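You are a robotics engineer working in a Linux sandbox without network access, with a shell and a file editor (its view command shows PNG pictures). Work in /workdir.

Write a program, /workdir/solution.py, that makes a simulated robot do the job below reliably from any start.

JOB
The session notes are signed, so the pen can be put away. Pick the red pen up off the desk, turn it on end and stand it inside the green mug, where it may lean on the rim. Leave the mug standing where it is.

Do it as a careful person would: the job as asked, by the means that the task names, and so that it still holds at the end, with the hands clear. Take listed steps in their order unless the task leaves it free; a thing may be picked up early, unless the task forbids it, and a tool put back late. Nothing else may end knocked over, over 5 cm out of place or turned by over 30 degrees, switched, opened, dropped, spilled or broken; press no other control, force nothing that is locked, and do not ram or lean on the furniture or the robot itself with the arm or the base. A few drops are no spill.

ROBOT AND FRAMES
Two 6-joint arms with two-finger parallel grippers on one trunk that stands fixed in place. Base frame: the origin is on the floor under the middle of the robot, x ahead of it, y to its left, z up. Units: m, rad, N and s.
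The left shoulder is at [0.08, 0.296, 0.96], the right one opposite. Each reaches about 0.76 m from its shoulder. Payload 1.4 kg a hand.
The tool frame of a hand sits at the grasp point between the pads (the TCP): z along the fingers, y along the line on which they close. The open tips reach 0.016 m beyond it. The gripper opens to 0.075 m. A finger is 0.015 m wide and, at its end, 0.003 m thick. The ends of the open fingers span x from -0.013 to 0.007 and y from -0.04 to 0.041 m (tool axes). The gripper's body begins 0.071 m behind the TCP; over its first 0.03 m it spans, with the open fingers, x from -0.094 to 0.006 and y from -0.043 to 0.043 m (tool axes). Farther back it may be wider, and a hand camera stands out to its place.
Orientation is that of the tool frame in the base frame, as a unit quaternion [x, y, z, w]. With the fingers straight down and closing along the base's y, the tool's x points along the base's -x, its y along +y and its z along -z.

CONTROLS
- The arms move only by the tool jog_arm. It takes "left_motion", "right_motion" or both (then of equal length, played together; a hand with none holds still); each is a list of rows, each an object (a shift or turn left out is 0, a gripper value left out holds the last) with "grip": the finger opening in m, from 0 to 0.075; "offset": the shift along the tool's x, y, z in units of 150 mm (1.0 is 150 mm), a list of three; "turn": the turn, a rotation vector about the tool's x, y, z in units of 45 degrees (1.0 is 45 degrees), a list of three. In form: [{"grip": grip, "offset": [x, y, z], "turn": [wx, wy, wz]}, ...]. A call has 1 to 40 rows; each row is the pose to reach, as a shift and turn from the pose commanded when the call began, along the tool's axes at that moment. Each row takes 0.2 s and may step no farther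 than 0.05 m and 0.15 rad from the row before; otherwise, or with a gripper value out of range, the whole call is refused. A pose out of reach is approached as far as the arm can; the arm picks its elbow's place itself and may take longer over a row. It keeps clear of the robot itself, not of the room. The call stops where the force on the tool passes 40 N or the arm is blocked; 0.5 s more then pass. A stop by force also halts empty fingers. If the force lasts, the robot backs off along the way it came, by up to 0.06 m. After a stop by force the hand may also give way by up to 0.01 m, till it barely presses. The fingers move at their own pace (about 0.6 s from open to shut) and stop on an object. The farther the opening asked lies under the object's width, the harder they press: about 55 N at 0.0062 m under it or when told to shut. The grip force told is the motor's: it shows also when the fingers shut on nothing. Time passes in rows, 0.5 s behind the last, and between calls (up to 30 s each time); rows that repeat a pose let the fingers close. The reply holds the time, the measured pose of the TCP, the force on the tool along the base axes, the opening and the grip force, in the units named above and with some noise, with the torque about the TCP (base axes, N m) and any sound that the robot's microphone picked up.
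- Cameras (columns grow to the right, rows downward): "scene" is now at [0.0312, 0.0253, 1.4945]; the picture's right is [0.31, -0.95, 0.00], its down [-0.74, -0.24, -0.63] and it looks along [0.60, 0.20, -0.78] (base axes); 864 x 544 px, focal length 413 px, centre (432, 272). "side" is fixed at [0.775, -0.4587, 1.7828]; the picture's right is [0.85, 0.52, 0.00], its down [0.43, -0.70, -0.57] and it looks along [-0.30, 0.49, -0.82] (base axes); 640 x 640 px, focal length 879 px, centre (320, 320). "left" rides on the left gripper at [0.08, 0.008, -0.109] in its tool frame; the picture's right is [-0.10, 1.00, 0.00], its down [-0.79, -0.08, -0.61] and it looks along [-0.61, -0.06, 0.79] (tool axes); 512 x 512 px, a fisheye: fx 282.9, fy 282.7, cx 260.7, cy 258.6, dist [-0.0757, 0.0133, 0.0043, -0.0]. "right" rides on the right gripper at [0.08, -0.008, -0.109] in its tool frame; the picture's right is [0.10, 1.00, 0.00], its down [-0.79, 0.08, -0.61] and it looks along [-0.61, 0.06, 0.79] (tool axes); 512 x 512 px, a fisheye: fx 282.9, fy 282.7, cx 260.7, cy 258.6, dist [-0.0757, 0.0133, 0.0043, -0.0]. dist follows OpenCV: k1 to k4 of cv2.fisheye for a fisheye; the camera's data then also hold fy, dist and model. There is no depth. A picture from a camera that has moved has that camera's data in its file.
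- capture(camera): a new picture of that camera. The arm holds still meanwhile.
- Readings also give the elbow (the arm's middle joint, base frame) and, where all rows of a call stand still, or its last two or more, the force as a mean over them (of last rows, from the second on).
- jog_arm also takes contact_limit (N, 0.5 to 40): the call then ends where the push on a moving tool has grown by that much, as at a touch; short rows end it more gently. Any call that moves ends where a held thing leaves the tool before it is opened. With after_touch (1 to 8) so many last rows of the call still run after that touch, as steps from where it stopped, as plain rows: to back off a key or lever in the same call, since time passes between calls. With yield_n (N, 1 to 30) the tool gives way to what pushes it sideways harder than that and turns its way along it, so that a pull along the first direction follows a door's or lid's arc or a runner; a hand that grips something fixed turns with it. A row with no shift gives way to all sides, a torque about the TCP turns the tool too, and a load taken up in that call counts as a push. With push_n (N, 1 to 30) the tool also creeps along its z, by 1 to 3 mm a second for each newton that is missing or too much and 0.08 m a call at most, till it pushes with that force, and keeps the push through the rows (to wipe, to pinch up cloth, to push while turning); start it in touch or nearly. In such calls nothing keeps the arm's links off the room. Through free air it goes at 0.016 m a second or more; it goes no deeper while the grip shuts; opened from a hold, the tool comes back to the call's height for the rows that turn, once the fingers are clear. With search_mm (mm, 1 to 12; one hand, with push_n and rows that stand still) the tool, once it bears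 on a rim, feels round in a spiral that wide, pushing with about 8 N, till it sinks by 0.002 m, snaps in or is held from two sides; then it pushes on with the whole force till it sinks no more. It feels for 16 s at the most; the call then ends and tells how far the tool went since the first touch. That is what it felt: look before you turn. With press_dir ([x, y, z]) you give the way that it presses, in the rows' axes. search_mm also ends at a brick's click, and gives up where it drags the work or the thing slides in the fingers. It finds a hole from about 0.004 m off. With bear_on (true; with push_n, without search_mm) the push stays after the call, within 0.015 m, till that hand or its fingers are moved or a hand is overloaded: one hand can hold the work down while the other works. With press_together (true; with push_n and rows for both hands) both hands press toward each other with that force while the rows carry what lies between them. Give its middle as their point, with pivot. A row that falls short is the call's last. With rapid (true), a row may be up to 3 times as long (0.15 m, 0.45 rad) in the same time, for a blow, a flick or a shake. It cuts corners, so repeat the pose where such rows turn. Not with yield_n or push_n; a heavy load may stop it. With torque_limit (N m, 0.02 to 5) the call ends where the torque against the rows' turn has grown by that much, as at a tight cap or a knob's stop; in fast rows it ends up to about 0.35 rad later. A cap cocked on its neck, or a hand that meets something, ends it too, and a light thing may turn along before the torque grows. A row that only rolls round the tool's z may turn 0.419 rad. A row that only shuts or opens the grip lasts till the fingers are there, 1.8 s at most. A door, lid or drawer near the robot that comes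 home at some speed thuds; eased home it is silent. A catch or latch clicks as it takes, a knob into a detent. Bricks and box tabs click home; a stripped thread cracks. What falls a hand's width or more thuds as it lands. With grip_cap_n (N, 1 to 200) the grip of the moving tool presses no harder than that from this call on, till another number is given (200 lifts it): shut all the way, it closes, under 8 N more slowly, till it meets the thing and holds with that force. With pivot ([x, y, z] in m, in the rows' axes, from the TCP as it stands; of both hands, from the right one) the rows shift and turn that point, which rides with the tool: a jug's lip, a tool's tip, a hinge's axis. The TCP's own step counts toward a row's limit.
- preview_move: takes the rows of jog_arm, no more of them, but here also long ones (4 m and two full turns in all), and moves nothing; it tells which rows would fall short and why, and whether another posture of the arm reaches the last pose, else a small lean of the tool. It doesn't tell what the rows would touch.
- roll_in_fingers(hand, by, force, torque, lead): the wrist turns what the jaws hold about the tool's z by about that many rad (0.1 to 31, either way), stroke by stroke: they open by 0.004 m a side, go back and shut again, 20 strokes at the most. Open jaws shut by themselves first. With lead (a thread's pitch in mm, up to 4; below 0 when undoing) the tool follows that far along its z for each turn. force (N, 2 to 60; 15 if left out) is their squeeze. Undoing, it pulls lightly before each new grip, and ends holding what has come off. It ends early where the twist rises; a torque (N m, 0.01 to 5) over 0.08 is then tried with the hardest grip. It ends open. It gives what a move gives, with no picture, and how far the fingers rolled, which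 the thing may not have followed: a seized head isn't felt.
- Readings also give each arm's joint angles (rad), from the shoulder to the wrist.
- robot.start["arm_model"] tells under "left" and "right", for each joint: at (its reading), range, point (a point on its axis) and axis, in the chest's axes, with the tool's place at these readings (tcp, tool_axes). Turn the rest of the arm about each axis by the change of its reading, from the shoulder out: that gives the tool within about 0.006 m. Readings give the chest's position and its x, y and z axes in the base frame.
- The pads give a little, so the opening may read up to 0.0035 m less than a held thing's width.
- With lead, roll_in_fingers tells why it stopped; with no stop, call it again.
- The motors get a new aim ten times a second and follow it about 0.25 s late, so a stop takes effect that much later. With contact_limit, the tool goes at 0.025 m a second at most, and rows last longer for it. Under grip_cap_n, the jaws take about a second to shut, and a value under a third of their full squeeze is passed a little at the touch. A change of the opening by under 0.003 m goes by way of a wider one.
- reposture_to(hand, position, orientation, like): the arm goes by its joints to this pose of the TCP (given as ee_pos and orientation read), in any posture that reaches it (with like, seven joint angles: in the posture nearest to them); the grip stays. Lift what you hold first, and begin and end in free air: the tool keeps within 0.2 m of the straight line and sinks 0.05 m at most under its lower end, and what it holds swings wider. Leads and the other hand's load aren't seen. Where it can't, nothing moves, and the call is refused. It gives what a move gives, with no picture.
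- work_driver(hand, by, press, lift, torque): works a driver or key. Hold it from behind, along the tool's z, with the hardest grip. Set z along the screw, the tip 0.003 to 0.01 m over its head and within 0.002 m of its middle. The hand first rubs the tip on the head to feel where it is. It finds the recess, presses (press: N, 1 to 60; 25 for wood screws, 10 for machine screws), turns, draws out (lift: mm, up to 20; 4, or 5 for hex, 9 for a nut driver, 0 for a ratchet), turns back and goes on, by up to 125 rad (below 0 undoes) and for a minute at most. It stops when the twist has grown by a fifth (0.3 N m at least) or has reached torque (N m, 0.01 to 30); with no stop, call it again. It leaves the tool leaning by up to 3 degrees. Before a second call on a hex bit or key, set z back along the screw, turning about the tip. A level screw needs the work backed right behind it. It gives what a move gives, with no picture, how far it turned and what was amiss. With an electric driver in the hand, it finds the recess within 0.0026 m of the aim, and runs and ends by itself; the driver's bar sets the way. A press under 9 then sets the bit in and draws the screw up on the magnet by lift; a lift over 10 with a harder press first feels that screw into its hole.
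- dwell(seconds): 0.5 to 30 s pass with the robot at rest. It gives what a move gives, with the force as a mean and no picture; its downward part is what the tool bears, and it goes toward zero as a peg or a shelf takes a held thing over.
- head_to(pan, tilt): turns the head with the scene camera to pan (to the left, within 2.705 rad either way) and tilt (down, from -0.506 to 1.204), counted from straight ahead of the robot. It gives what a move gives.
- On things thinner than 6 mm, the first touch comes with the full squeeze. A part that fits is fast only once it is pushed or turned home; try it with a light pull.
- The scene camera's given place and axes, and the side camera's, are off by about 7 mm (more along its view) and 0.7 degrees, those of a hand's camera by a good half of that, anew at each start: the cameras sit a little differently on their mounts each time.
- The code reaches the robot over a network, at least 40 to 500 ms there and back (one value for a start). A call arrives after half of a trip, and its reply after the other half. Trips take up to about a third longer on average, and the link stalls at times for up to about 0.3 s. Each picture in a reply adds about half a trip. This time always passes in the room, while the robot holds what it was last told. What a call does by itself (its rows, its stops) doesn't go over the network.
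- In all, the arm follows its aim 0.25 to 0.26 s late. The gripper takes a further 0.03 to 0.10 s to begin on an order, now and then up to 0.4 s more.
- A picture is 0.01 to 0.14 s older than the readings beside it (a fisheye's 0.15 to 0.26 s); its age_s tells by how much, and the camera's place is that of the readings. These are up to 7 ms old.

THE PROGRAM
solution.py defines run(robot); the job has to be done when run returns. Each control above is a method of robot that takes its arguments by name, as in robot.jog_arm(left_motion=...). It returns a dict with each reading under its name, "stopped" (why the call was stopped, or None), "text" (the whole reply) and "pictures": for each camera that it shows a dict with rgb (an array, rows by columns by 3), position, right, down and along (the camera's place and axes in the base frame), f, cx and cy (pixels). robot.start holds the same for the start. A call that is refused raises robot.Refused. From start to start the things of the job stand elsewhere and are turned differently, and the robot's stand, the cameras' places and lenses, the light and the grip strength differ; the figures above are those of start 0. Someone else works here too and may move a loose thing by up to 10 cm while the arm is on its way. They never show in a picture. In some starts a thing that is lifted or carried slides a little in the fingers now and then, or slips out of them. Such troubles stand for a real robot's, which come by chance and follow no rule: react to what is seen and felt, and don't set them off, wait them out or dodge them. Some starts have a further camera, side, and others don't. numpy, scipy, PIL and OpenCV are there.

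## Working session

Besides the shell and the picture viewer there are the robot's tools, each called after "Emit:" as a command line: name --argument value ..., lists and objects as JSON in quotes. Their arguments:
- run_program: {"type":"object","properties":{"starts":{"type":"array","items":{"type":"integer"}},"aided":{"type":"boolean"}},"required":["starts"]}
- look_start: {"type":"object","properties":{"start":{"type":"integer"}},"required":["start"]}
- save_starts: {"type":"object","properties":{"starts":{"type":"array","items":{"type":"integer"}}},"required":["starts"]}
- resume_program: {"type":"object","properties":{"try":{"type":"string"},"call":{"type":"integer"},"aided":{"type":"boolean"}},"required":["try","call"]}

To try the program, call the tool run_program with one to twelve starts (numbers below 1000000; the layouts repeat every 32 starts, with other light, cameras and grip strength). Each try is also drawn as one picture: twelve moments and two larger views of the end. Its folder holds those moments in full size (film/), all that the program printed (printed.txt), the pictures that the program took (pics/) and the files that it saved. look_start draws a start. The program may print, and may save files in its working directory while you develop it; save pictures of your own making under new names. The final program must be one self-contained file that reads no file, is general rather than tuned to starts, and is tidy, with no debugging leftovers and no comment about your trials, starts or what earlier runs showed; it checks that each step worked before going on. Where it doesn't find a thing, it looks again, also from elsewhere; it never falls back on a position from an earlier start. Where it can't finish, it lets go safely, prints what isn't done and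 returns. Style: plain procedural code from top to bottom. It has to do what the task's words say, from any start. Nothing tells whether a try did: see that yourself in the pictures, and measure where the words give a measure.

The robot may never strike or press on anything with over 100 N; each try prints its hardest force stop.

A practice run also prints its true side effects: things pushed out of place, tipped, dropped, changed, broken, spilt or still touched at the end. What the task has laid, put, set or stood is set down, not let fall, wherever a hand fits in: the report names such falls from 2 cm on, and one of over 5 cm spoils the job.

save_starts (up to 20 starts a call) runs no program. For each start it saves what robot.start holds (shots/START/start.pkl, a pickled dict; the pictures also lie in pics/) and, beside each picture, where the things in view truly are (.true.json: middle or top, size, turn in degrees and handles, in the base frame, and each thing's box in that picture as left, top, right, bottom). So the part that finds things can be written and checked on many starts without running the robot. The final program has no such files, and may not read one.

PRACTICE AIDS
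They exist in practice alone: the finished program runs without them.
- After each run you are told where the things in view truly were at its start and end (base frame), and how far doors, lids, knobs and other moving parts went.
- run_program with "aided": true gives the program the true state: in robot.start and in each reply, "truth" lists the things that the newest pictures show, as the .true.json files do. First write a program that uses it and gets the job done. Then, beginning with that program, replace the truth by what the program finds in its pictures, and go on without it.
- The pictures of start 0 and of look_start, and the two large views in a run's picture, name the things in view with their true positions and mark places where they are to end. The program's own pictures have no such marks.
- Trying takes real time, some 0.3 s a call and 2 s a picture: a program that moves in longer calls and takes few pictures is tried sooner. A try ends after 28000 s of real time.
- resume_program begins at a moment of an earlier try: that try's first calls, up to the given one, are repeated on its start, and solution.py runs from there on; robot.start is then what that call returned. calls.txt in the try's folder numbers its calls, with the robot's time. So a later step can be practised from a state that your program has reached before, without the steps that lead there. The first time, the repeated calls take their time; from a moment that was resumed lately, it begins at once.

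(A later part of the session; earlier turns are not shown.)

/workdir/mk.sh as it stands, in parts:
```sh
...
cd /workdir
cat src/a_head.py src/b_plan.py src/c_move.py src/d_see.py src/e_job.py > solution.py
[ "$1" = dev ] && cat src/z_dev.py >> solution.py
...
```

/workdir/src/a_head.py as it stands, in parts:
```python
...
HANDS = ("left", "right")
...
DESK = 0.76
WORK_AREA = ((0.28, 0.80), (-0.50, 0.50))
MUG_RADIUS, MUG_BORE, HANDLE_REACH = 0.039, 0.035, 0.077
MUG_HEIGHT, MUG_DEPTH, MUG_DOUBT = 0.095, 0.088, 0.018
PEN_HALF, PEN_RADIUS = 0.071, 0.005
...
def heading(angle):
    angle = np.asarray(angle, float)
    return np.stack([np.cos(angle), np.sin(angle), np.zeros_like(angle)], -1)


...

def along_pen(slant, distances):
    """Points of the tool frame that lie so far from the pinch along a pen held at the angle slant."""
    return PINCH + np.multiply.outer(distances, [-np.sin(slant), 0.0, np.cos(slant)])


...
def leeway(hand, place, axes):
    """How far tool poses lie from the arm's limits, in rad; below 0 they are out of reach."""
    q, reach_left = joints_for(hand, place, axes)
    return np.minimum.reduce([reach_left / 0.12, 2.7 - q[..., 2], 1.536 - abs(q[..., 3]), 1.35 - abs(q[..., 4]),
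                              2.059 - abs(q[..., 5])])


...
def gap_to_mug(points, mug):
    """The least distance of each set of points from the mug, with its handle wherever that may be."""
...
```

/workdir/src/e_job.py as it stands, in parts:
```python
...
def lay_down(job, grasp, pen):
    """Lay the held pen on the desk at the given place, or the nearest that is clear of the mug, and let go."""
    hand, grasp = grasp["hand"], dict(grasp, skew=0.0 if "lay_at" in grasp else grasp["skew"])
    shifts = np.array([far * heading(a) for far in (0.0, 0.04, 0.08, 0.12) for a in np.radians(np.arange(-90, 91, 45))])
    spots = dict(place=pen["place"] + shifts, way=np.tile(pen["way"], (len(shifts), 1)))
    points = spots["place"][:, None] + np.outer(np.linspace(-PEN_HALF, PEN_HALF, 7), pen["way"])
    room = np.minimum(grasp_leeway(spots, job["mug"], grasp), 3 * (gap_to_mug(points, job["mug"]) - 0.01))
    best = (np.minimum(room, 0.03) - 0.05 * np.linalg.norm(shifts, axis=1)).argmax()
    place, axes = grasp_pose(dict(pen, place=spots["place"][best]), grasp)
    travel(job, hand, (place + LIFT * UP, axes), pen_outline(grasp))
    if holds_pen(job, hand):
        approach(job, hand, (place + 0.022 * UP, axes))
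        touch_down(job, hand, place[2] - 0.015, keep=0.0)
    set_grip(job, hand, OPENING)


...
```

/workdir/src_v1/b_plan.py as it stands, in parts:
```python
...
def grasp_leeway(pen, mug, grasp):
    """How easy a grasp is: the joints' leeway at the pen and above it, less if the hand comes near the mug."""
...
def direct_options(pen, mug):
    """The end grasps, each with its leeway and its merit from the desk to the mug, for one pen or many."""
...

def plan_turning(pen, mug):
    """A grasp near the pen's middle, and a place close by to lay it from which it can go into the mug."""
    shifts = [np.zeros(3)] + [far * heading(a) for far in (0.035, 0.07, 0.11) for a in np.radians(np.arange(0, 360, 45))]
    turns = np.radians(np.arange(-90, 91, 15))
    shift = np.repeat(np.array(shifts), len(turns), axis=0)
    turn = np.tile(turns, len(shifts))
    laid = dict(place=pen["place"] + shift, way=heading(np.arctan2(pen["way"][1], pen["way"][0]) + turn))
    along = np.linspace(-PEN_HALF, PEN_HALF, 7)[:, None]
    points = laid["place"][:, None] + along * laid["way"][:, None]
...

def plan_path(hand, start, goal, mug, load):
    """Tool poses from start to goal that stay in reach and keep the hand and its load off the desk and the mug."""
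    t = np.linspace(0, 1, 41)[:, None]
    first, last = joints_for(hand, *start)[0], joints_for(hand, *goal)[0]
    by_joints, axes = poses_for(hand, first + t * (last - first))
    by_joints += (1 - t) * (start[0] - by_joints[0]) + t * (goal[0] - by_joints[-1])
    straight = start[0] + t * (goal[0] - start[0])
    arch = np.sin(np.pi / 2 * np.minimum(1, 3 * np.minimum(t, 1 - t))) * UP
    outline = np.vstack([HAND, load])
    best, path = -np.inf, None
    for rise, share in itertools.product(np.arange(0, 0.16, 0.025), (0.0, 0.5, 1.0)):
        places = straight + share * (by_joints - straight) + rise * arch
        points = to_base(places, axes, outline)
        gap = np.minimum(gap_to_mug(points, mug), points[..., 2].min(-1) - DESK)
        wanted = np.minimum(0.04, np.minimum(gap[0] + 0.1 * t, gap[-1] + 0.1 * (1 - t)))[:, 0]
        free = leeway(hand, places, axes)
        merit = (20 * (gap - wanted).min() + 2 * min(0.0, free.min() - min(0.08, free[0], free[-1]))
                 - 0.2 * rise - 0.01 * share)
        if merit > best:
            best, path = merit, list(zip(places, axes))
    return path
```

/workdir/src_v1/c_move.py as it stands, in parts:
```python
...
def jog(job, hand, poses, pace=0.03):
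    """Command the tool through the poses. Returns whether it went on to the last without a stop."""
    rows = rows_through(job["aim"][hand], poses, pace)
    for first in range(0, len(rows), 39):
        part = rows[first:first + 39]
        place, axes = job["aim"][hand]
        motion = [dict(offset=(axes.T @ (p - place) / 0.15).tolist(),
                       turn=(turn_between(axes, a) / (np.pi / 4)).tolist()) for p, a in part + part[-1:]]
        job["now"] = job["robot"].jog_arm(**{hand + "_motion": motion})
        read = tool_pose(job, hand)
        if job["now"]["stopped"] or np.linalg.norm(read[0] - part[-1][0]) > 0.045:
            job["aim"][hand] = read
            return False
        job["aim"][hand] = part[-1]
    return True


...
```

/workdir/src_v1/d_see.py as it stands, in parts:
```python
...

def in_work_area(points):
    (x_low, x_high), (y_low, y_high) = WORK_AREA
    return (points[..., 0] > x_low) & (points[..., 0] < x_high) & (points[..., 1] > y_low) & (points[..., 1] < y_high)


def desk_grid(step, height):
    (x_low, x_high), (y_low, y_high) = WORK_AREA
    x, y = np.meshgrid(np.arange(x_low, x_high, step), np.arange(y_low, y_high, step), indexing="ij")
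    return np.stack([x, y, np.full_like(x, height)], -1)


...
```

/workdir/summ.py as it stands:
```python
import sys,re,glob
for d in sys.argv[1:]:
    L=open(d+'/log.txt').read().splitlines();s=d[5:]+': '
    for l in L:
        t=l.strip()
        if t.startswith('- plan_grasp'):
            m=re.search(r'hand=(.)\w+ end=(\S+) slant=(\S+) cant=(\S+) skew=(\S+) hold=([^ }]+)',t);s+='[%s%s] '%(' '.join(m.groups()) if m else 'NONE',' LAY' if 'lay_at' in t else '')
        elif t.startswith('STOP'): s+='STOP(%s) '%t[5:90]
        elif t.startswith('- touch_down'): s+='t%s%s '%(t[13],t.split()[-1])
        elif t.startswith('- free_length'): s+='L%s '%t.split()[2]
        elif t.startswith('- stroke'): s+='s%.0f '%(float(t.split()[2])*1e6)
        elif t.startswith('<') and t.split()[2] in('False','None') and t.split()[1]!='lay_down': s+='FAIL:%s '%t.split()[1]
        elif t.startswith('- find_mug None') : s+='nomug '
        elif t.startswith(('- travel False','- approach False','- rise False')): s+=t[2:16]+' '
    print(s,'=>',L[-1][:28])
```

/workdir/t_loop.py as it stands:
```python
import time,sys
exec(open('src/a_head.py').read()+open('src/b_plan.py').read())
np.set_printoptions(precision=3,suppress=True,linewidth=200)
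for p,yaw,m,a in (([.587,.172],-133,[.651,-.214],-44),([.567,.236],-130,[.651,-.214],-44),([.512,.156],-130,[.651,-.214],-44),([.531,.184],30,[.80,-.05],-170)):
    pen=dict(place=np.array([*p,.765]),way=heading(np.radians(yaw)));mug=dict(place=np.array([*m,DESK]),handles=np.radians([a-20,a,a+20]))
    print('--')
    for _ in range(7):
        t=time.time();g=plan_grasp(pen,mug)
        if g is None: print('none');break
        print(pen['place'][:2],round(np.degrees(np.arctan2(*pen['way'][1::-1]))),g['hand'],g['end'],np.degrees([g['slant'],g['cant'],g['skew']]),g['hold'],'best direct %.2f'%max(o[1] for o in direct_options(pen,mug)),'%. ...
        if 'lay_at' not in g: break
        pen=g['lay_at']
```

View /workdir/pics/a.png

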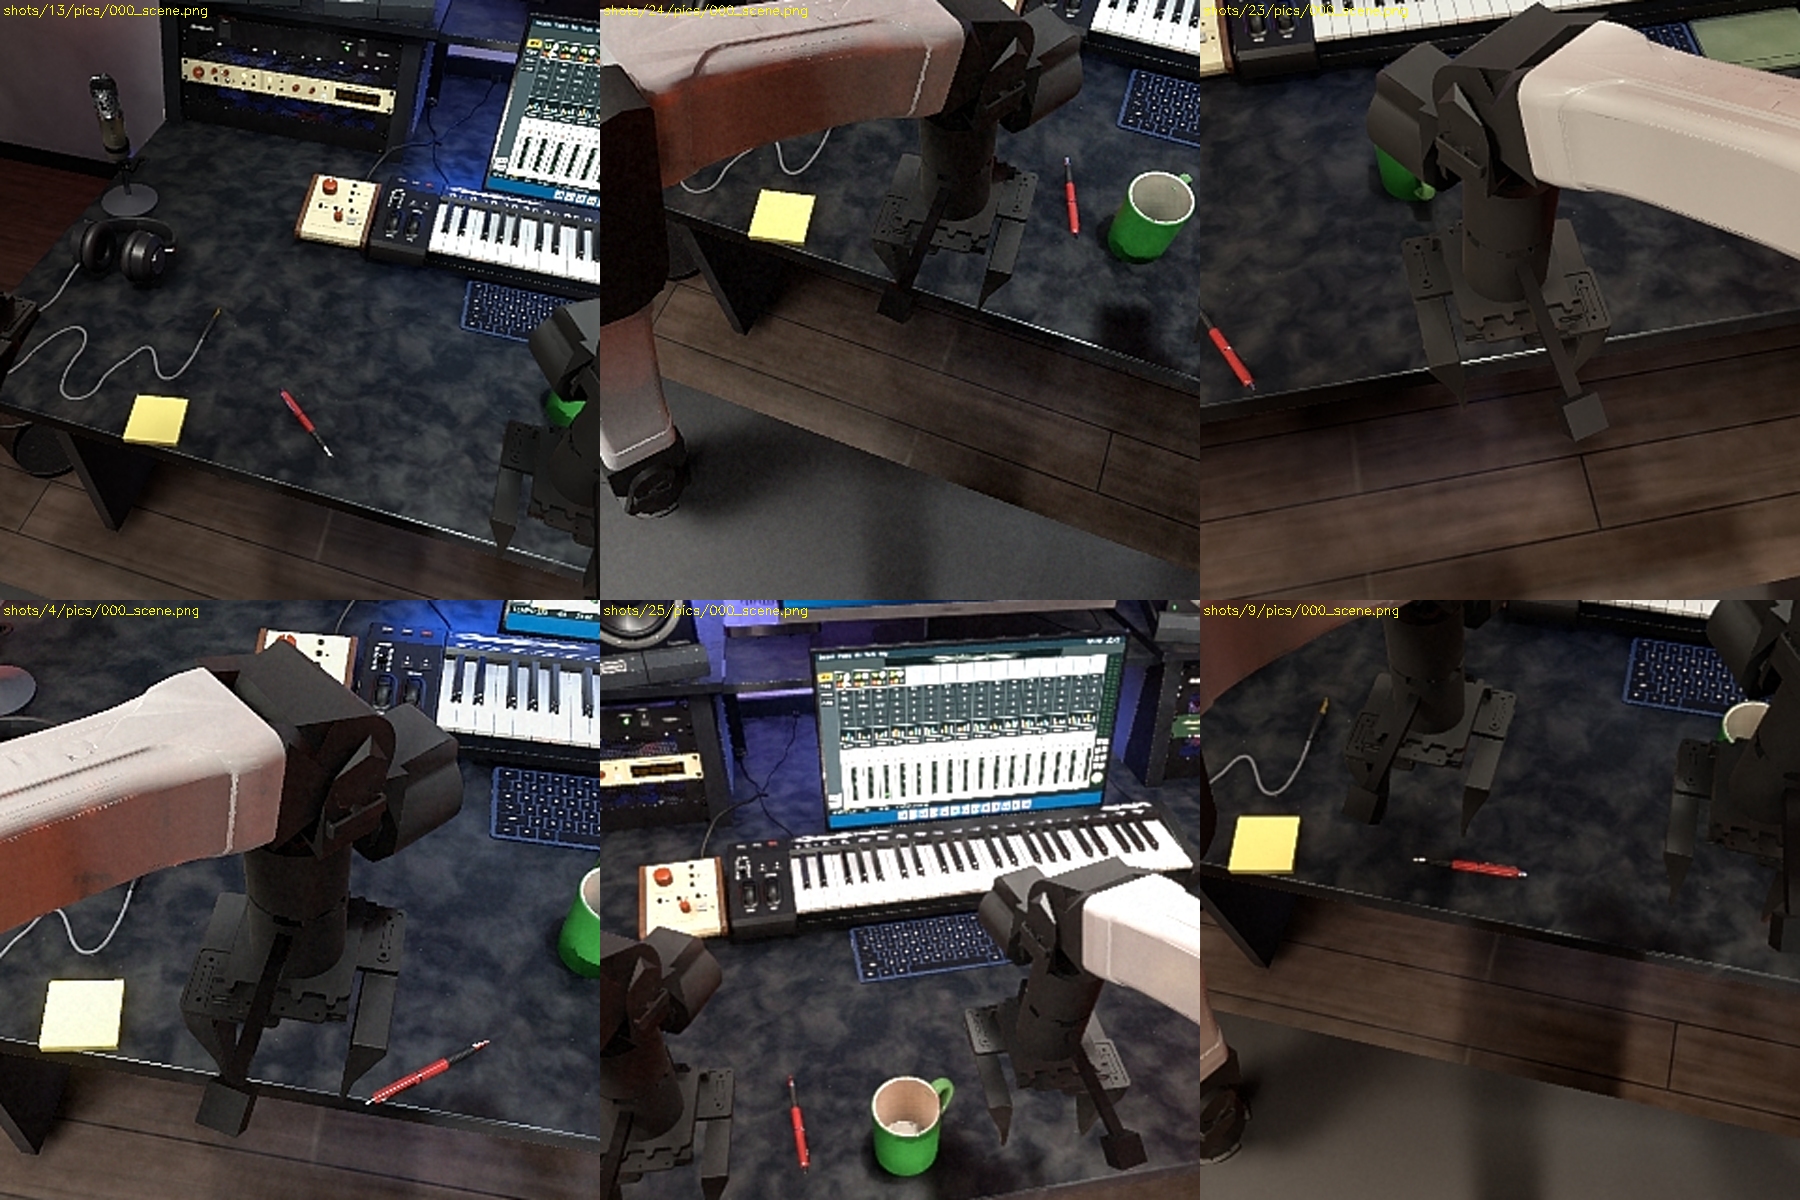

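```bash
cd /workdir && python - <<'E'
p='src/b_plan.py';s=open(p).read()
old=s[s.index('def plan_turning'):s.index('def plan_path')]
new='''def better_places(pen, mug, least):
    """Ways to lay the pen close by, clear of the mug and the desk's edges, from which it can go into the mug with
    more than the least leeway. Returns the best of them and what each is worth."""
    shifts = [far * heading(a) for far in (0.035, 0.07, 0.11, 0.16, 0.22) for a in np.radians(np.arange(0, 360, 45))]
    turns = np.radians(np.arange(-90, 91, 15))
    shift = np.repeat(np.array([np.zeros(3)] + shifts), len(turns), axis=0)
    turn = np.tile(turns, 1 + len(shifts))
    laid = dict(place=pen["place"] + shift, way=heading(np.arctan2(pen["way"][1], pen["way"][0]) + turn))
    points = pen_points(laid)
    (x_low, x_high), (y_low, y_high) = CLEAR_AREA
    x_low = min(x_low, pen_points(pen)[:, 0].min())
    on_clear_desk = ((points[..., :2] >= [x_low, y_low]) & (points[..., :2] <= [x_high, y_high])).all((1, 2))
    free, merit = np.swapaxes([option[1:] for option in direct_options(laid, mug) if option[0]["skew"] == 0], 0, 1)
    worth = (merit - 10 * np.maximum(0.16 - free, 0)).max(0) - 0.6 * np.linalg.norm(shift, axis=1) - 0.03 * abs(turn)
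    fit = np.flatnonzero(on_clear_desk & (gap_to_mug(points, mug) > 0.035) & (free.max(0) > least))
    kept = fit[np.argsort(-worth[fit])[:120]]
    return {key: value[kept] for key, value in laid.items()}, worth[kept]


def plan_turning(pen, mug, least):
    """A grasp by which the pen can be laid in one of the better places, with that place as lay_at, or None."""
    laid, worth = better_places(pen, mug, least)
    if not len(worth):
        return None
    best, plan = -np.inf, None
    for hand, end, slant, cant, hold in itertools.product(HANDS, (1, -1), (51, 57, 65, 77, 90, 103, 113, 122),
                                                          (0, -6, 6, -12, 12, -18, 18), (0.0, -0.04, 0.04)):
        straight = dict(hand=hand, end=end, slant=np.radians(slant), cant=np.radians(cant), skew=0.0, hold=hold)
        grasps = [dict(straight, skew=skew) for skew in np.radians([0, -15, 15, -30, 30])]
        here = [(1.5 * min(free, 0.25) - grasp["skew"] ** 2, grasp)
                for grasp in grasps if (free := grasp_leeway(pen, mug, grasp)) > 0.02]
        if not here:
            continue
        merit_here, grasp = max(here, key=lambda option: option[0])
        free = grasp_leeway(laid, mug, straight)
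        merit = worth + merit_here + np.minimum(free, 0.2) - 3 * grasp["cant"] ** 2 - abs(hold)
        merit -= 0.3 * max(0.0, np.radians(75) - grasp["slant"])
        merit[free < 0.05] = -np.inf
        k = merit.argmax()
        if merit[k] > best:
            best, plan = merit[k], dict(grasp, lay_at=dict(place=laid["place"][k], way=laid["way"][k]))
    return plan


def plan_grasp(pen, mug):
    """The best grasp, or None. One that only serves to turn the pen holds where to lay it, as lay_at."""
    options = list(direct_options(pen, mug))
    easiest = max(free for _, free, _ in options)
    if easiest < 0.12:
        turning = plan_turning(pen, mug, easiest + 0.05)
        if turning or easiest < -0.1:
            return turning
    return max((option for option in options if option[1] >= min(easiest, 0.12)), key=lambda option: option[2])[0]


'''
s=s.replace(old,new)
open(p,'w').write(s)
p='src/a_head.py';s=open(p).read()
s=s.replace('''WORK_AREA = ((0.28, 0.80), (-0.50, 0.50))
''','''WORK_AREA = ((0.28, 0.84), (-0.50, 0.50))
CLEAR_AREA = ((0.50, 0.70), (-0.30, 0.30))
''')
s=s.replace('''def along_pen(slant''','''def pen_points(pen):
    """Points along a lying pen, or along each of many."""
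    return pen["place"][..., None, :] + np.linspace(-PEN_HALF, PEN_HALF, 7)[:, None] * pen["way"][..., None, :]


def along_pen(slant''')
open(p,'w').write(s)
p='src/e_job.py';s=open(p).read()
s=s.replace('''    points = spots["place"][:, None] + np.outer(np.linspace(-PEN_HALF, PEN_HALF, 7), pen["way"])
    room = np.minimum(grasp_leeway(spots, job["mug"], grasp), 3 * (gap_to_mug(points, job["mug"]) - 0.01))
''','''    room = np.minimum(grasp_leeway(spots, job["mug"], grasp), 3 * (gap_to_mug(pen_points(spots), job["mug"]) - 0.01))
''')
open(p,'w').write(s)
E
timeout 300 python t_loop.py; timeout 250 python t_plan.py $(seq 0 31)
```

```text
--
[0.587 0.172] -133 left -1 [65.  6.  0.] 0.04 best direct 0.04 3.2s
[0.587 0.012] 152 right -1 [-58.  -6.   0.] 0.043 best direct 0.17 0.4s
--
[0.567 0.236] -130 left -1 [65.  0.  0.] 0.04 best direct 0.04 3.3s
[0.567 0.016] 155 right -1 [-58.   0.   0.] 0.043 best direct 0.15 0.4s
--
[0.512 0.156] -130 left 1 [77. -6. 15.] 0.0 best direct 0.04 3.4s
[0.512 0.046] -85 right -1 [-58.   0.   0.] 0.043 best direct 0.25 0.4s
--
[0.531 0.184] 30 left 1 [77.  0.  0.] 0.04 best direct -0.23 3.5s
[0.531 0.024] -30 right 1 [-70.  -6.   0.] 0.043 best direct 0.04 2.4s
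 0 l e-1 sl -58 ca   0 sk   0 h 0.04 free 0.19 look 0.19  | lean  0 free 0.37 path free 0.19 gap 0.035 low 0.034 xmin 0.52
 1 r e-1 sl -70 ca   6 sk   0 h 0.04 free 0.25 look 0.35  | lean  0 free 0.42 path free 0.35 gap 0.036 low 0.034 xmin 0.48
 2 l e 1 sl -70 ca   0 sk   0 h 0.04 free 0.37 look 0.36  | lean  0 free 0.28 path free 0.37 gap 0.043 low 0.036 xmin 0.43
 3 l e 1 sl -70 ca   0 sk   0 h 0.04 free 0.27 look 0.27  | lean  0 free 0.42 path free 0.27 gap 0.043 low 0.036 xmin 0.44
 4 r e 1 sl -58 ca   0 sk   0 h 0.04 free 0.34 look 0.18  | lean  0 free 0.52 path free 0.40 gap 0.043 low 0.034 xmin 0.35
 5 l e 1 sl  77 ca   0 sk   0 h 0.00 free 0.63 look 0.48 RELAY [0. 0.] 45 -> l e 1 sl -70 ca   0 sk   0 h 0.04 free 0.34 look 0.34  | lean  8 free 0.31 path free 0.34 gap 0.042 low 0.036 xmin 0.45
 6 l e 1 sl -58 ca   0 sk -12 h 0.04 free 0.18 look 0.18  | lean  0 free 0.52 path free 0.18 gap 0.042 low 0.034 xmin 0.41
 7 l e 1 sl  77 ca   0 sk   0 h 0.00 free 0.30 look 0.16 RELAY [0. 0.] 30 -> l e 1 sl -70 ca   0 sk   0 h 0.04 free 0.36 look 0.36  | lean  8 free 0.34 path free 0.36 gap 0.022 low 0.036 xmin 0.49
 8 l e 1 sl  77 ca   0 sk   0 h 0.00 free 0.37 look 0.23 RELAY [0. 0.] 60 -> l e 1 sl -64 ca   0 sk   0 h 0.04 free 0.37 look 0.37  | lean  0 free 0.47 path free 0.37 gap 0.043 low 0.035 xmin 0.46
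 9 l e-1 sl -70 ca   0 sk   0 h 0.04 free 0.44 look 0.44  | lean  8 free 0.33 path free 0.44 gap 0.022 low 0.036 xmin 0.41
10 l e 1 sl -58 ca   0 sk   0 h 0.04 free 0.51 look 0.51  | lean  0 free 0.52 path free 0.51 gap 0.043 low 0.034 xmin 0.36
11 l e-1 sl -70 ca  -6 sk   0 h 0.04 free 0.38 look 0.27  | lean  8 free 0.33 path free 0.40 gap 0.042 low 0.034 xmin 0.42
12 l e 1 sl -70 ca   0 sk  12 h 0.04 free 0.31 look 0.35  | lean  0 free 0.38 path free 0.35 gap 0.022 low 0.036 xmin 0.42
13 l e 1 sl  77 ca  -6 sk  15 h 0.00 free 0.36 look 0.36 RELAY [ 0.   -0.11] 45 -> r e-1 sl -58 ca   0 sk   0 h 0.04 free 0.18 look 0.18  | lean  0 free 0.52 path free 0.18 gap 0.043 low 0.034 xmin 0.49
14 l e-1 sl -70 ca   0 sk   0 h 0.04 free 0.24 look 0.08  | lean  0 free 0.42 path free 0.27 gap 0.043 low 0.036 xmin 0.46
15 l e-1 sl -64 ca   0 sk   0 h 0.04 free 0.40 look 0.33  | lean  0 free 0.47 path free 0.48 gap 0.043 low 0.035 xmin 0.42
16 l e-1 sl  77 ca   0 sk   0 h 0.00 free 0.44 look 0.46 RELAY [0. 0.] 60 -> l e-1 sl -58 ca   0 sk   0 h 0.04 free 0.49 look 0.49  | lean  0 free 0.52 path free 0.49 gap 0.043 low 0.034 xmin 0.42
17 r e 1 sl -58 ca   0 sk -12 h 0.04 free 0.14 look 0.14  | lean  0 free 0.38 path free 0.14 gap 0.041 low 0.034 xmin 0.43
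18 l e 1 sl  77 ca   0 sk   0 h 0.04 free 0.32 look 0.18 RELAY [-0.02  0.02] 45 -> l e 1 sl -64 ca   0 sk   0 h 0.04 free 0.29 look 0.30  | lean  0 free 0.45 path free 0.34 gap 0.040 low 0.035 xmin 0.49
19 r e 1 sl -70 ca   6 sk -12 h 0.04 free 0.24 look 0.13  | lean  0 free 0.21 path free 0.19 gap 0.024 low 0.034 xmin 0.42
20 l e 1 sl -64 ca   0 sk  12 h 0.04 free 0.31 look 0.31  | lean 14 free 0.36 path free 0.31 gap 0.041 low 0.035 xmin 0.40
21 l e 1 sl -70 ca   0 sk   0 h 0.04 free 0.31 look 0.31  | lean  0 free 0.38 path free 0.31 gap 0.022 low 0.036 xmin 0.41
22 r e 1 sl  77 ca   0 sk   0 h 0.00 free 0.46 look 0.57 RELAY [0. 0.] 30 -> r e 1 sl -64 ca   0 sk   0 h 0.04 free 0.36 look 0.36  | lean  0 free 0.47 path free 0.36 gap 0.043 low 0.035 xmin 0.43
23 l e 1 sl  77 ca   0 sk   0 h 0.00 free 0.38 look 0.24 RELAY [0. 0.] 30 -> l e 1 sl -70 ca   0 sk   0 h 0.04 free 0.44 look 0.39  | lean 14 free 0.25 path free 0.44 gap 0.023 low 0.036 xmin 0.49
24 r e 1 sl  51 ca   0 sk -15 h 0.00 free 0.05 look -0.06 RELAY [-0.05  0.05] 15 -> l e 1 sl -58 ca   0 sk   0 h 0.04 free 0.24 look 0.15  | lean  0 free 0.20 path free 0.26 gap 0.041 low 0.034 xmin 0.51
25 l e 1 sl  77 ca   0 sk   0 h 0.04 free 0.28 look 0.26 RELAY [0. 0.] 30 -> r e 1 sl -58 ca   0 sk   0 h 0.04 free 0.31 look 0.31  | lean  0 free 0.49 path free 0.31 gap 0.040 low 0.034 xmin 0.36
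26 r e 1 sl  65 ca   0 sk   0 h 0.04 free 0.54 look 0.40 RELAY [-0.02 -0.02] 60 -> r e 1 sl -64 ca   0 sk   0 h 0.04 free 0.27 look 0.27  | lean  0 free 0.45 path free 0.27 gap 0.022 low 0.035 xmin 0.47
27 r e 1 sl -58 ca   0 sk   0 h 0.04 free 0.33 look 0.37  | lean  0 free 0.52 path free 0.37 gap 0.043 low 0.034 xmin 0.37
28 l e 1 sl -64 ca   0 sk  12 h 0.04 free 0.25 look 0.25  | lean 14 free 0.34 path free 0.25 gap 0.041 low 0.035 xmin 0.46
29 l e-1 sl -70 ca   0 sk  12 h 0.04 free 0.23 look 0.12  | lean 14 free 0.25 path free 0.24 gap 0.022 low 0.036 xmin 0.48
30 l e 1 sl  65 ca   0 sk   0 h 0.00 free 0.37 look 0.37 RELAY [0. 0.] 45 -> l e 1 sl -70 ca   0 sk   0 h 0.04 free 0.33 look 0.30  | lean  0 free 0.38 path free 0.33 gap 0.043 low 0.036 xmin 0.49
31 l e 1 sl  51 ca   0 sk   0 h 0.00 free 0.33 look 0.23 RELAY [-0.05  0.05] 60 -> l e 1 sl -70 ca   0 sk   0 h 0.04 free 0.24 look 0.22  | lean  0 free 0.33 path free 0.24 gap 0.024 low 0.036 xmin 0.48
```

```bash
cd /workdir && python - <<'E'
p='src/b_plan.py';s=open(p).read()
s=s.replace('if turning or easiest < -0.1:','if turning or easiest < 0:')
open(p,'w').write(s)
p='src/c_move.py';s=open(p).read()
s=s.replace('''        job["now"] = job["robot"].jog_arm(**{hand + "_motion": motion})
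        read''','''        try:
            job["now"] = job["robot"].jog_arm(**{hand + "_motion": motion})
        except job["robot"].Refused:
            return False
        read''')
open(p,'w').write(s)
p='src/d_see.py';s=open(p).read()
a=s.index('def in_work_area');b=s.index('def desk_grid')
s=s[:a]+s[b:]
open(p,'w').write(s)
E
./mk.sh dev
```

```text
(no output)
```

Emit:
run_program --starts '[24,13,6,8,9,10,11,12]' --aided true

```text
start 24: the program ran to its end; ended at 166 s after 116 calls; force stops 0; side effects: none; picture: runs/009_start24/film.png
truly, at the start (base frame, m): pen middle [0.623, -0.003, 0.765], turned 20.0 degrees; mug middle [0.598, -0.11, 0.807], turned -26.0 degrees; sticky notes middle [0.45, 0.36, 0.765], turned -78.0 degrees
truly, at the end (base frame, m): pen middle [0.574, -0.084, 0.833], turned -71.0 degrees; mug top [0.582, -0.102, 0.767], turned -26.0 degrees; sticky notes middle [0.45, 0.36, 0.765], turned -78.0 degrees; headphone lead middle [0.535, 0.542, 0.765]; headphone plug middle [0.652, 0.36, 0.767], turned -90.0 degrees
truly, parts that move: control key slides from 0 (shut) to 1 (open) mm: -0 at the start, -0 to -0 on the way, -0 at the end; fn key slides from 0 (shut) to 1 (open) mm: -0 at the start, -0 to -0 on the way, -0 at the end; shift key slides from 0 (shut) to 1 (open) mm: -0 at the start, -0 to -0 on the way, -0 at the end; alt key slides from 0 (shut) to 1 (open) mm: -0 at the start, -0 to -0 on the way, -0 at the end; letter z key slides from 0 (shut) to 1 (open) mm: -0 at the start, -0 to -0 on the way, -0 at the end; caps key slides from 0 (shut) to 1 (open) mm: -0 at the start, -0 to -0 on the way, -0 at the end; letter x key slides from 0 (shut) to 1 (open) mm: -0 at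 the start, -0 to -0 on the way, -0 at the end; letter a key slides from 0 (shut) to 1 (open) mm: -0 at the start, -0 to -0 on the way, -0 at the end
The pen stands in the mug. rounds 3

start 13: the program ran to its end; ended at 261 s after 189 calls; force stops 0; side effects: none; picture: runs/009_start13/film.png
truly, at the start (base frame, m): pen middle [0.512, 0.156, 0.765], turned -130.0 degrees; mug top [0.652, -0.214, 0.767], turned -44.0 degrees; sticky notes middle [0.45, 0.36, 0.765], turned -78.0 degrees; headphone lead middle [0.535, 0.542, 0.765]; mug middle [0.665, -0.227, 0.807], turned -44.0 degrees; headphone plug middle [0.652, 0.36, 0.767], turned -90.0 degrees
truly, at the end (base frame, m): pen middle [0.642, -0.215, 0.825], turned -170.0 degrees; mug top [0.652, -0.214, 0.767], turned -44.0 degrees; sticky notes middle [0.45, 0.36, 0.765], turned -78.0 degrees; headphone lead middle [0.535, 0.542, 0.765]; headphone plug middle [0.652, 0.36, 0.767], turned -90.0 degrees
truly, parts that move: control key slides from 0 (shut) to 1 (open) mm: -0 at the start, -0 to -0 on the way, -0 at the end; fn key slides from 0 (shut) to 1 (open) mm: -0 at the start, -0 to -0 on the way, -0 at the end; shift key slides from 0 (shut) to 1 (open) mm: -0 at the start, -0 to -0 on the way, -0 at the end; alt key slides from 0 (shut) to 1 (open) mm: -0 at the start, -0 to -0 on the way, -0 at the end; caps key slides from 0 (shut) to 1 (open) mm: -0 at the start, -0 to -0 on the way, -0 at the end; letter z key slides from 0 (shut) to 1 (open) mm: -0 at the start, -0 to -0 on the way, -0 at the end; letter x key slides from 0 (shut) to 1 (open) mm: -0 at the start, -0 to -0 on the way, -0 at the end; letter c key slides from 0 (shut) to 1 (open) mm: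 -0 at the start, -0 to -0 on the way, -0 at the end
The pen stands in the mug. rounds 5

start 6: the program ran to its end; ended at 1282 s after 895 calls; force stops 0; side effects: none; picture: runs/009_start6/film.png
truly, at the start (base frame, m): pen middle [0.574, 0.105, 0.765], turned -66.0 degrees; mug top [0.483, -0.093, 0.767], turned -169.0 degrees; mug middle [0.465, -0.096, 0.807], turned -169.0 degrees; sticky notes middle [0.45, 0.36, 0.765], turned -78.0 degrees
truly, at the end (base frame, m): pen middle [0.482, -0.085, 0.824], turned -91.0 degrees; mug top [0.483, -0.093, 0.767], turned -169.0 degrees; sticky notes middle [0.45, 0.36, 0.765], turned -78.0 degrees; headphone lead middle [0.535, 0.542, 0.765]; headphone plug middle [0.652, 0.36, 0.767], turned -90.0 degrees; mug middle [0.465, -0.096, 0.807], turned -169.0 degrees
truly, parts that move: control key slides from 0 (shut) to 1 (open) mm: -0 at the start, -0 to -0 on the way, -0 at the end; shift key slides from 0 (shut) to 1 (open) mm: -0 at the start, -0 to -0 on the way, -0 at the end; fn key slides from 0 (shut) to 1 (open) mm: -0 at the start, -0 to -0 on the way, -0 at the end; caps key slides from 0 (shut) to 1 (open) mm: -0 at the start, -0 to -0 on the way, -0 at the end; alt key slides from 0 (shut) to 1 (open) mm: -0 at the start, -0 to -0 on the way, -0 at the end; tab key slides from 0 (shut) to 1 (open) mm: -0 at the start, -0 to -0 on the way, -0 at the end; remote talk gain knob turns from 0 (shut) to 270 (open) degrees: 135 at the start, 135 to 135 on the way, 135 at the end; pitch bend wheel turns from 0 (shut) to 35 (open) degrees: -0 at the start, -0 to -0 on the way, -0 at the end
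The pen stands in the mug. rounds 10

start 8: the program ran to its end; ended at 110 s after 63 calls; force stops 0; side effects: none; picture: runs/009_start8/film.png
truly, at the start (base frame, m): pen middle [0.515, 0.119, 0.765], turned -17.0 degrees; mug top [0.524, -0.134, 0.767], turned -128.0 degrees; mug middle [0.513, -0.148, 0.807], turned -128.0 degrees; sticky notes middle [0.45, 0.31, 0.765], turned -78.0 degrees; headphone lead middle [0.535, 0.492, 0.765]; headphone plug middle [0.652, 0.31, 0.767], turned -90.0 degrees
truly, at the end (base frame, m): pen middle [0.565, 0.2, 0.766], turned 52.0 degrees; mug top [0.524, -0.134, 0.767], turned -128.0 degrees; sticky notes middle [0.45, 0.31, 0.765], turned -78.0 degrees; headphone lead middle [0.535, 0.492, 0.765]; mug middle [0.513, -0.148, 0.807], turned -128.0 degrees; headphone plug middle [0.652, 0.31, 0.767], turned -90.0 degrees
truly, parts that move: control key slides from 0 (shut) to 1 (open) mm: -0 at the start, -0 to -0 on the way, -0 at the end; shift key slides from 0 (shut) to 1 (open) mm: -0 at the start, -0 to -0 on the way, -0 at the end; caps key slides from 0 (shut) to 1 (open) mm: -0 at the start, -0 to -0 on the way, -0 at the end; tab key slides from 0 (shut) to 1 (open) mm: -0 at the start, -0 to -0 on the way, -0 at the end; remote talk gain knob turns from 0 (shut) to 270 (open) degrees: 135 at the start, 135 to 135 on the way, 135 at the end; pitch bend wheel turns from 0 (shut) to 35 (open) degrees: -0 at the start, -0 to -0 on the way, -0 at the end; modulation wheel turns from -35 (shut) to 35 (open) degrees: -35 at the start, -35 to -35 on the way, -35 at the end; escape key slides from 0 (shut) to 1 (open) mm: -0 at the start, -0 to -0 on the way, -0 at the end
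The pen stands in the mug. rounds 2

start 9: the program ran to its end; ended at 107 s after 84 calls; force stops 0; side effects: none; picture: runs/009_start9/film.png
truly, at the start (base frame, m): pen middle [0.425, 0.158, 0.765], turned 93.0 degrees; sticky notes middle [0.4, 0.41, 0.765], turned -78.0 degrees; mug middle [0.606, -0.14, 0.807], turned 173.0 degrees; headphone plug middle [0.602, 0.41, 0.767], turned -90.0 degrees
truly, at the end (base frame, m): pen middle [0.604, -0.136, 0.834], turned 155.0 degrees; mug top [0.624, -0.142, 0.767], turned 173.0 degrees; sticky notes middle [0.4, 0.41, 0.765], turned -78.0 degrees; headphone lead middle [0.485, 0.592, 0.765]; headphone plug middle [0.602, 0.41, 0.767], turned -90.0 degrees
truly, parts that move: control key slides from 0 (shut) to 1 (open) mm: -0 at the start, -0 to -0 on the way, -0 at the end; fn key slides from 0 (shut) to 1 (open) mm: -0 at the start, -0 to -0 on the way, -0 at the end; shift key slides from 0 (shut) to 1 (open) mm: -0 at the start, -0 to -0 on the way, -0 at the end; alt key slides from 0 (shut) to 1 (open) mm: -0 at the start, -0 to -0 on the way, -0 at the end; caps key slides from 0 (shut) to 1 (open) mm: -0 at the start, -0 to -0 on the way, -0 at the end; letter z key slides from 0 (shut) to 1 (open) mm: -0 at the start, -0 to -0 on the way, -0 at the end; letter x key slides from 0 (shut) to 1 (open) mm: -0 at the start, -0 to -0 on the way, -0 at the end; tab key slides from 0 (shut) to 1 (open) mm: -0 at the start, -0 to -0 on the way, -0 at the end
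The pen stands in the mug. rounds 2

start 10: the program ran to its end; ended at 87 s after 55 calls; force stops 0; side effects: none; picture: runs/009_start10/film.png
truly, at the start (base frame, m): pen middle [0.416, 0.128, 0.765], turned 39.0 degrees; mug top [0.617, 0.078, 0.767], turned -103.0 degrees; sticky notes middle [0.4, 0.41, 0.765], turned -78.0 degrees; headphone plug middle [0.602, 0.41, 0.767], turned -90.0 degrees; headphone lead middle [0.485, 0.592, 0.765]; mug middle [0.613, 0.06, 0.807], turned -103.0 degrees
truly, at the end (base frame, m): pen middle [0.612, 0.083, 0.826], turned -44.0 degrees; mug top [0.617, 0.078, 0.767], turned -103.0 degrees; sticky notes middle [0.4, 0.41, 0.765], turned -78.0 degrees; headphone lead middle [0.485, 0.592, 0.765]; headphone plug middle [0.602, 0.41, 0.767], turned -90.0 degrees
truly, parts that move: control key slides from 0 (shut) to 1 (open) mm: -0 at the start, -0 to -0 on the way, -0 at the end; fn key slides from 0 (shut) to 1 (open) mm: -0 at the start, -0 to -0 on the way, -0 at the end; alt key slides from 0 (shut) to 1 (open) mm: -0 at the start, -0 to -0 on the way, -0 at the end; shift key slides from 0 (shut) to 1 (open) mm: -0 at the start, -0 to -0 on the way, -0 at the end; caps key slides from 0 (shut) to 1 (open) mm: -0 at the start, -0 to -0 on the way, -0 at the end; letter x key slides from 0 (shut) to 1 (open) mm: -0 at the start, -0 to -0 on the way, -0 at the end; letter a key slides from 0 (shut) to 1 (open) mm: -0 at the start, -0 to -0 on the way, -0 at the end; tab key slides from 0 (shut) to 1 (open) mm: -0 at the start, -0 to -0 on the way, -0 at the end
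The pen stands in the mug. rounds 1

start 11: the program ran to its end; ended at 81 s after 66 calls; force stops 0; side effects: none; picture: runs/009_start11/film.png
truly, at the start (base frame, m): pen middle [0.484, -0.034, 0.765], turned 72.0 degrees; mug middle [0.574, -0.193, 0.807], turned -155.0 degrees; sticky notes middle [0.45, 0.36, 0.765], turned -78.0 degrees
truly, at the end (base frame, m): pen middle [0.572, -0.178, 0.831], turned 150.0 degrees; mug top [0.59, -0.185, 0.767], turned -155.0 degrees; sticky notes middle [0.45, 0.36, 0.765], turned -78.0 degrees; headphone lead middle [0.535, 0.542, 0.765]; headphone plug middle [0.652, 0.36, 0.767], turned -90.0 degrees; mug middle [0.574, -0.193, 0.807], turned -155.0 degrees
truly, parts that move: control key slides from 0 (shut) to 1 (open) mm: -0 at the start, -0 to -0 on the way, -0 at the end; fn key slides from 0 (shut) to 1 (open) mm: -0 at the start, -0 to -0 on the way, -0 at the end; alt key slides from 0 (shut) to 1 (open) mm: -0 at the start, -0 to -0 on the way, -0 at the end; shift key slides from 0 (shut) to 1 (open) mm: -0 at the start, -0 to -0 on the way, -0 at the end; letter z key slides from 0 (shut) to 1 (open) mm: -0 at the start, -0 to -0 on the way, -0 at the end; letter x key slides from 0 (shut) to 1 (open) mm: -0 at the start, -0 to -0 on the way, -0 at the end; caps key slides from 0 (shut) to 1 (open) mm: -0 at the start, -0 to -0 on the way, -0 at the end; letter c key slides from 0 (shut) to 1 (open) mm: -0 at the start, -0 to -0 on the way, -0 at the end
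The pen stands in the mug. rounds 1

start 12: the program ran to its end; ended at 119 s after 85 calls; force stops 0; side effects: none; picture: runs/009_start12/film.png
truly, at the start (base frame, m): pen middle [0.543, 0.191, 0.765], turned 41.0 degrees; mug top [0.478, -0.074, 0.767], turned 139.0 degrees; mug middle [0.464, -0.062, 0.807], turned 139.0 degrees; sticky notes middle [0.45, 0.36, 0.765], turned -78.0 degrees; headphone lead middle [0.535, 0.542, 0.765]
truly, at the end (base frame, m): pen middle [0.468, -0.075, 0.826], turned -35.0 degrees; mug top [0.478, -0.074, 0.767], turned 139.0 degrees; sticky notes middle [0.45, 0.36, 0.765], turned -78.0 degrees; headphone lead middle [0.535, 0.542, 0.765]; headphone plug middle [0.652, 0.36, 0.767], turned -90.0 degrees
truly, parts that move: control key slides from 0 (shut) to 1 (open) mm: -0 at the start, -0 to -0 on the way, -0 at the end; fn key slides from 0 (shut) to 1 (open) mm: -0 at the start, -0 to -0 on the way, -0 at the end; shift key slides from 0 (shut) to 1 (open) mm: -0 at the start, -0 to -0 on the way, -0 at the end; caps key slides from 0 (shut) to 1 (open) mm: -0 at the start, -0 to -0 on the way, -0 at the end; alt key slides from 0 (shut) to 1 (open) mm: -0 at the start, -0 to -0 on the way, -0 at the end; letter z key slides from 0 (shut) to 1 (open) mm: -0 at the start, -0 to -0 on the way, -0 at the end; tab key slides from 0 (shut) to 1 (open) mm: -0 at the start, -0 to -0 on the way, -0 at the end; letter a key slides from 0 (shut) to 1 (open) mm: -0 at the start, -0 to -0 on the way, -0 at the end
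The pen stands in the mug. rounds 2
```

```bash
cd /workdir; python summ.py runs/009* | cut -c1-1500; cut -c1-220 runs/009_start8/log.txt | tail -32
```

```text
009_start10: [l 1 -58 0 0 0.043] tT2.7 tT-0.6 L0.114 L0.113 tT-0.5 s491  => The pen stands in the mug.
009_start11: [l -1 -70 -6 0 0.043] tT7.3 tT0.0 L0.116 L0.115 tT-0.9 s129  => The pen stands in the mug.
009_start12: [l 1 -64 0 12 0.043] nomug tT5.5 tT-0.3 STOP(left stopped in row 3 (left hand): the held thing left the tool; the commanded pose i) approach False rise False lef FAIL:pick_up s24 [l 1 -58 0 0 0.043] nomug tT5.8 tT-0.3 L0.112 L0.111 tT-0.9 s237  => The pen stands in the mug.
009_start13: [r -1 51 0 0 0.04 LAY] nomug tT6.7 tT-0.2 tT4.5 s0 [r -1 -58 0 0 0.043] nomug tT8.6 tT0.0 L0.11 STOP(right stopped in row 8 (right hand): the held thing left the tool; the commanded pose) travel False r FAIL:face_mug FAIL:stand_in_mug s0 [r -1 90 6 0 0 LAY] tT3.9 tT-0.3 tT-0.5 s0 [r -1 -58 0 0 0.043] tT8.9 tT-0.7 STOP(right stopped in row 3 (right hand): the held thing left the tool; the commanded pose) approach False rise False rig FAIL:pick_up s0 [r -1 -58 0 0 0.043] tT9.0 tT-0.2 L0.11 L0.11 tT-1.0 s100  => The pen stands in the mug.
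009_start24: [l 1 51 12 -15 0 LAY] FAIL:pick_up [l 1 57 6 -15 -0.04 LAY] tT1.6 tT0.2 tT-1.1 s0 [l 1 -70 0 0 0.043] tT4.1 tT-0.3 L0.113 L0.111 tT-2.8 s337  => The pen stands in the mug.
009_start6: [l 1 -58 0 -12 0.043] tT12.0 tT5.9 tT-0.5 L0.118 L0.117 L0.118 FAIL:enter_mug L0.117 FAIL:enter_mug L0.117 FAIL:enter_mug FAIL:stand_in_mug tT1.8 s0 [l 1 -58 0 0 0.043] tT6.2 tT5.5 tT-0.2 L0.115 L0.114 L0.114 FAIL:enter_mug L0.115 FAIL:enter_mug L0.115 FAIL:enter_mug FAIL:stand_in_mug tT2.5 s0 [l 1 -58 0 0 0.043] tT12.9 tT5.9 tT-0.3 L0.117 L0.117 L0.117 FAIL:enter_mug L0.117 FAIL:enter_mug L0.117 FAIL:enter_mug FAIL:stand_in_mug tT2.8 s0 [l 1 -58 0 0 0.043] tT12.9 tT6.1 tT-0.3 L0.119 L0.119 L0.119 FAIL:enter_mug L0.118 FAIL:enter_mug L0.119 FAIL:enter_mug FAIL:stand_in_mug tT3.2 s0 [l 1 -58 0 0 0.043] tT6.8 tT6.3 tT0.1 L0.117 L0.116 L0.117 FAIL:enter_mug L0.117 FAIL:enter_mug L0.116 FAIL:enter_mug FAIL:stand_in_mug tT4.2 s0 [l 1 -58 0 0 0.043] tT7.6 tT7.8 tT-0.8 L0.113 L0.113 L0.112 FAIL:enter_mug L0.112 FAIL:enter_mug L0.112 FAIL:enter_mug FAIL:stand_in_mug tT3.4 s0 [l -1 -58 -6 0 0.043] [l 1 -58 -6 0 0.043] tT17.5 tT9.5 tT-0.8 L0.114 L0.113 L0.113 FAIL:enter_mug L0.113 FAIL:enter_mug L0.113 FAIL:enter_mug FAIL:stand_in_mug tT7.3 s0 [l -1 122 12 0 -0.04 LAY] tT20.3 tT8.3 tT0.6 tT5.1 s0 [l 1 -58 0 0 0.043] tT5.6 tT5.2 tT-0.3 L0.115 L0.114 FAIL:enter_mug L0.114 FAIL:enter_mug L0.115 FAIL:enter_mug FAIL:stand_in_mug tT4.3 s0 [l 1 -58 0 0 0.043] tT6.9 tT6.0 tT-0.1 L0.115 L0.115 tT-0.2 s727  => The pen stands in the mug.
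009_start8: [l 1 77 0 0 0 LAY] FAIL:pick_up [l 1 77 0 0 0.04 LAY] tT4.6 tT0.1 tT1.4 s144  => The pen stands in the mug.
009_start9: [l -1 -70 0 0 0.043] nomug tT10.4 tT-0.7 L0.116 STOP(left stopped in row 8 (left hand): the held thing left the tool; the commanded pose i) travel False l FAIL:face_mug FAIL:stand_in_mug s0 [l -1 -70 0 0 0.043] nomug tT9.7 tT-0.7 L0.116 L0.115 tT-1.8 s187  => The pen stands in the mug.
   LOOK 5 left  TRUE pen [0.555, 0.201, 0.766] yaw -8.0 tilt 108 z [0.759, 0.773] mug [ 0.525 -0.133]
   - find_pen {place=[0.561 0.204 0.765] way=[ 0.994 -0.107 -0.   ] sure=1.243 whole=True length=0.08396 thickness=0.01142} 
   - find_mug {place=[ 0.526 -0.112  0.76 ] handles=1 shows=(0.898 0.8177) areas=(0.005098 0.0007874)} 
 < hover_over_pen {hand=left end=1 slant=77 cant=0 skew=0 hold=0.04 lay_at={place=[0.561 0.204 0.765] way=[0.592 0.806 0.   ]}} 
 > pick_up
   LOOK 6 left  TRUE pen [0.555, 0.201, 0.766] yaw -8.0 tilt 108 z [0.759, 0.773] mug [ 0.525 -0.133]
   - find_pen {place=[0.56  0.202 0.765] way=[ 0.994 -0.111 -0.   ] sure=1.91 whole=True length=0.08364 thickness=0.01115} 
   - follow_pen True 
   LOOK 7 left  TRUE pen [0.555, 0.201, 0.766] yaw -8.0 tilt 108 z [0.759, 0.773] mug [ 0.525 -0.133]
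   - find_pen {place=[0.56  0.199 0.765] way=[ 0.993 -0.121 -0.   ] sure=3.616 whole=True length=0.0844 thickness=0.01058} 
   - follow_pen True 
   - touch_down True left at [0.519 0.204 0.777] aim [ -3.  -2. -10.] F [1.7, 1.2, 4.8] w 0.0341 above nominal 4.6
   LOOK 8 left  TRUE pen [0.555, 0.201, 0.766] yaw -8.0 tilt 108 z [0.759, 0.773] mug [ 0.525 -0.133]
   - find_pen {place=[0.557 0.198 0.765] way=[ 0.994 -0.11  -0.   ] sure=2.391 whole=True length=0.08358 thickness=0.009616} 
   - follow_pen True 
   - set_grip None left at [0.519 0.204 0.777] aim [ -4.  -3. -10.] F [-2.0, -0.1, 2.5] w 0.0195
   - touch_down True left at [0.519 0.203 0.777] aim [ -3.  -2. -12.] F [-6.1, 0.8, 2.8] w 0.0186 above nominal 0.1
   - set_grip None left at [0.519 0.204 0.777] aim [ -3.  -3. -11.] F [-5.3, 2.2, 3.9] w 0.009
   - rise True left at [0.519 0.203 0.819] aim [ 4. -2.  9.] F [4.1, 0.6, -1.6] w 0.009
 < pick_up True 
 > lay_down
   - travel True left at [0.534 0.17  0.814] aim [-0. -1. -4.] F [-8.6, 3.5, -0.2] w 0.009
   - touch_down True left at [0.543 0.168 0.777] aim [-3. -0. -8.] F [-6.8, 2.1, 2.2] w 0.009 above nominal 1.4
   - set_grip None left at [0.551 0.164 0.778] aim [-11.   4. -10.] F [-0.1, 0.4, 1.9] w 0.0338
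 < lay_down None 
 > survey
   - rise True left at [0.552 0.164 0.882] aim [1. 0. 4.] F [0.2, 0.6, -1.3] w 0.0338
   LOOK 9 scene  TRUE pen [0.565, 0.2, 0.766] yaw 52.0 tilt 72 z [0.759, 0.773] mug [ 0.525 -0.133]
   - find_mug {place=[ 0.531 -0.126  0.76 ] handles=3 shows=(0.9666 0.9388) areas=(0.004166 0.004033)} 
   - stroke_in_mouth 0.000144 
 < survey in the mug 
The pen stands in the mug.
```

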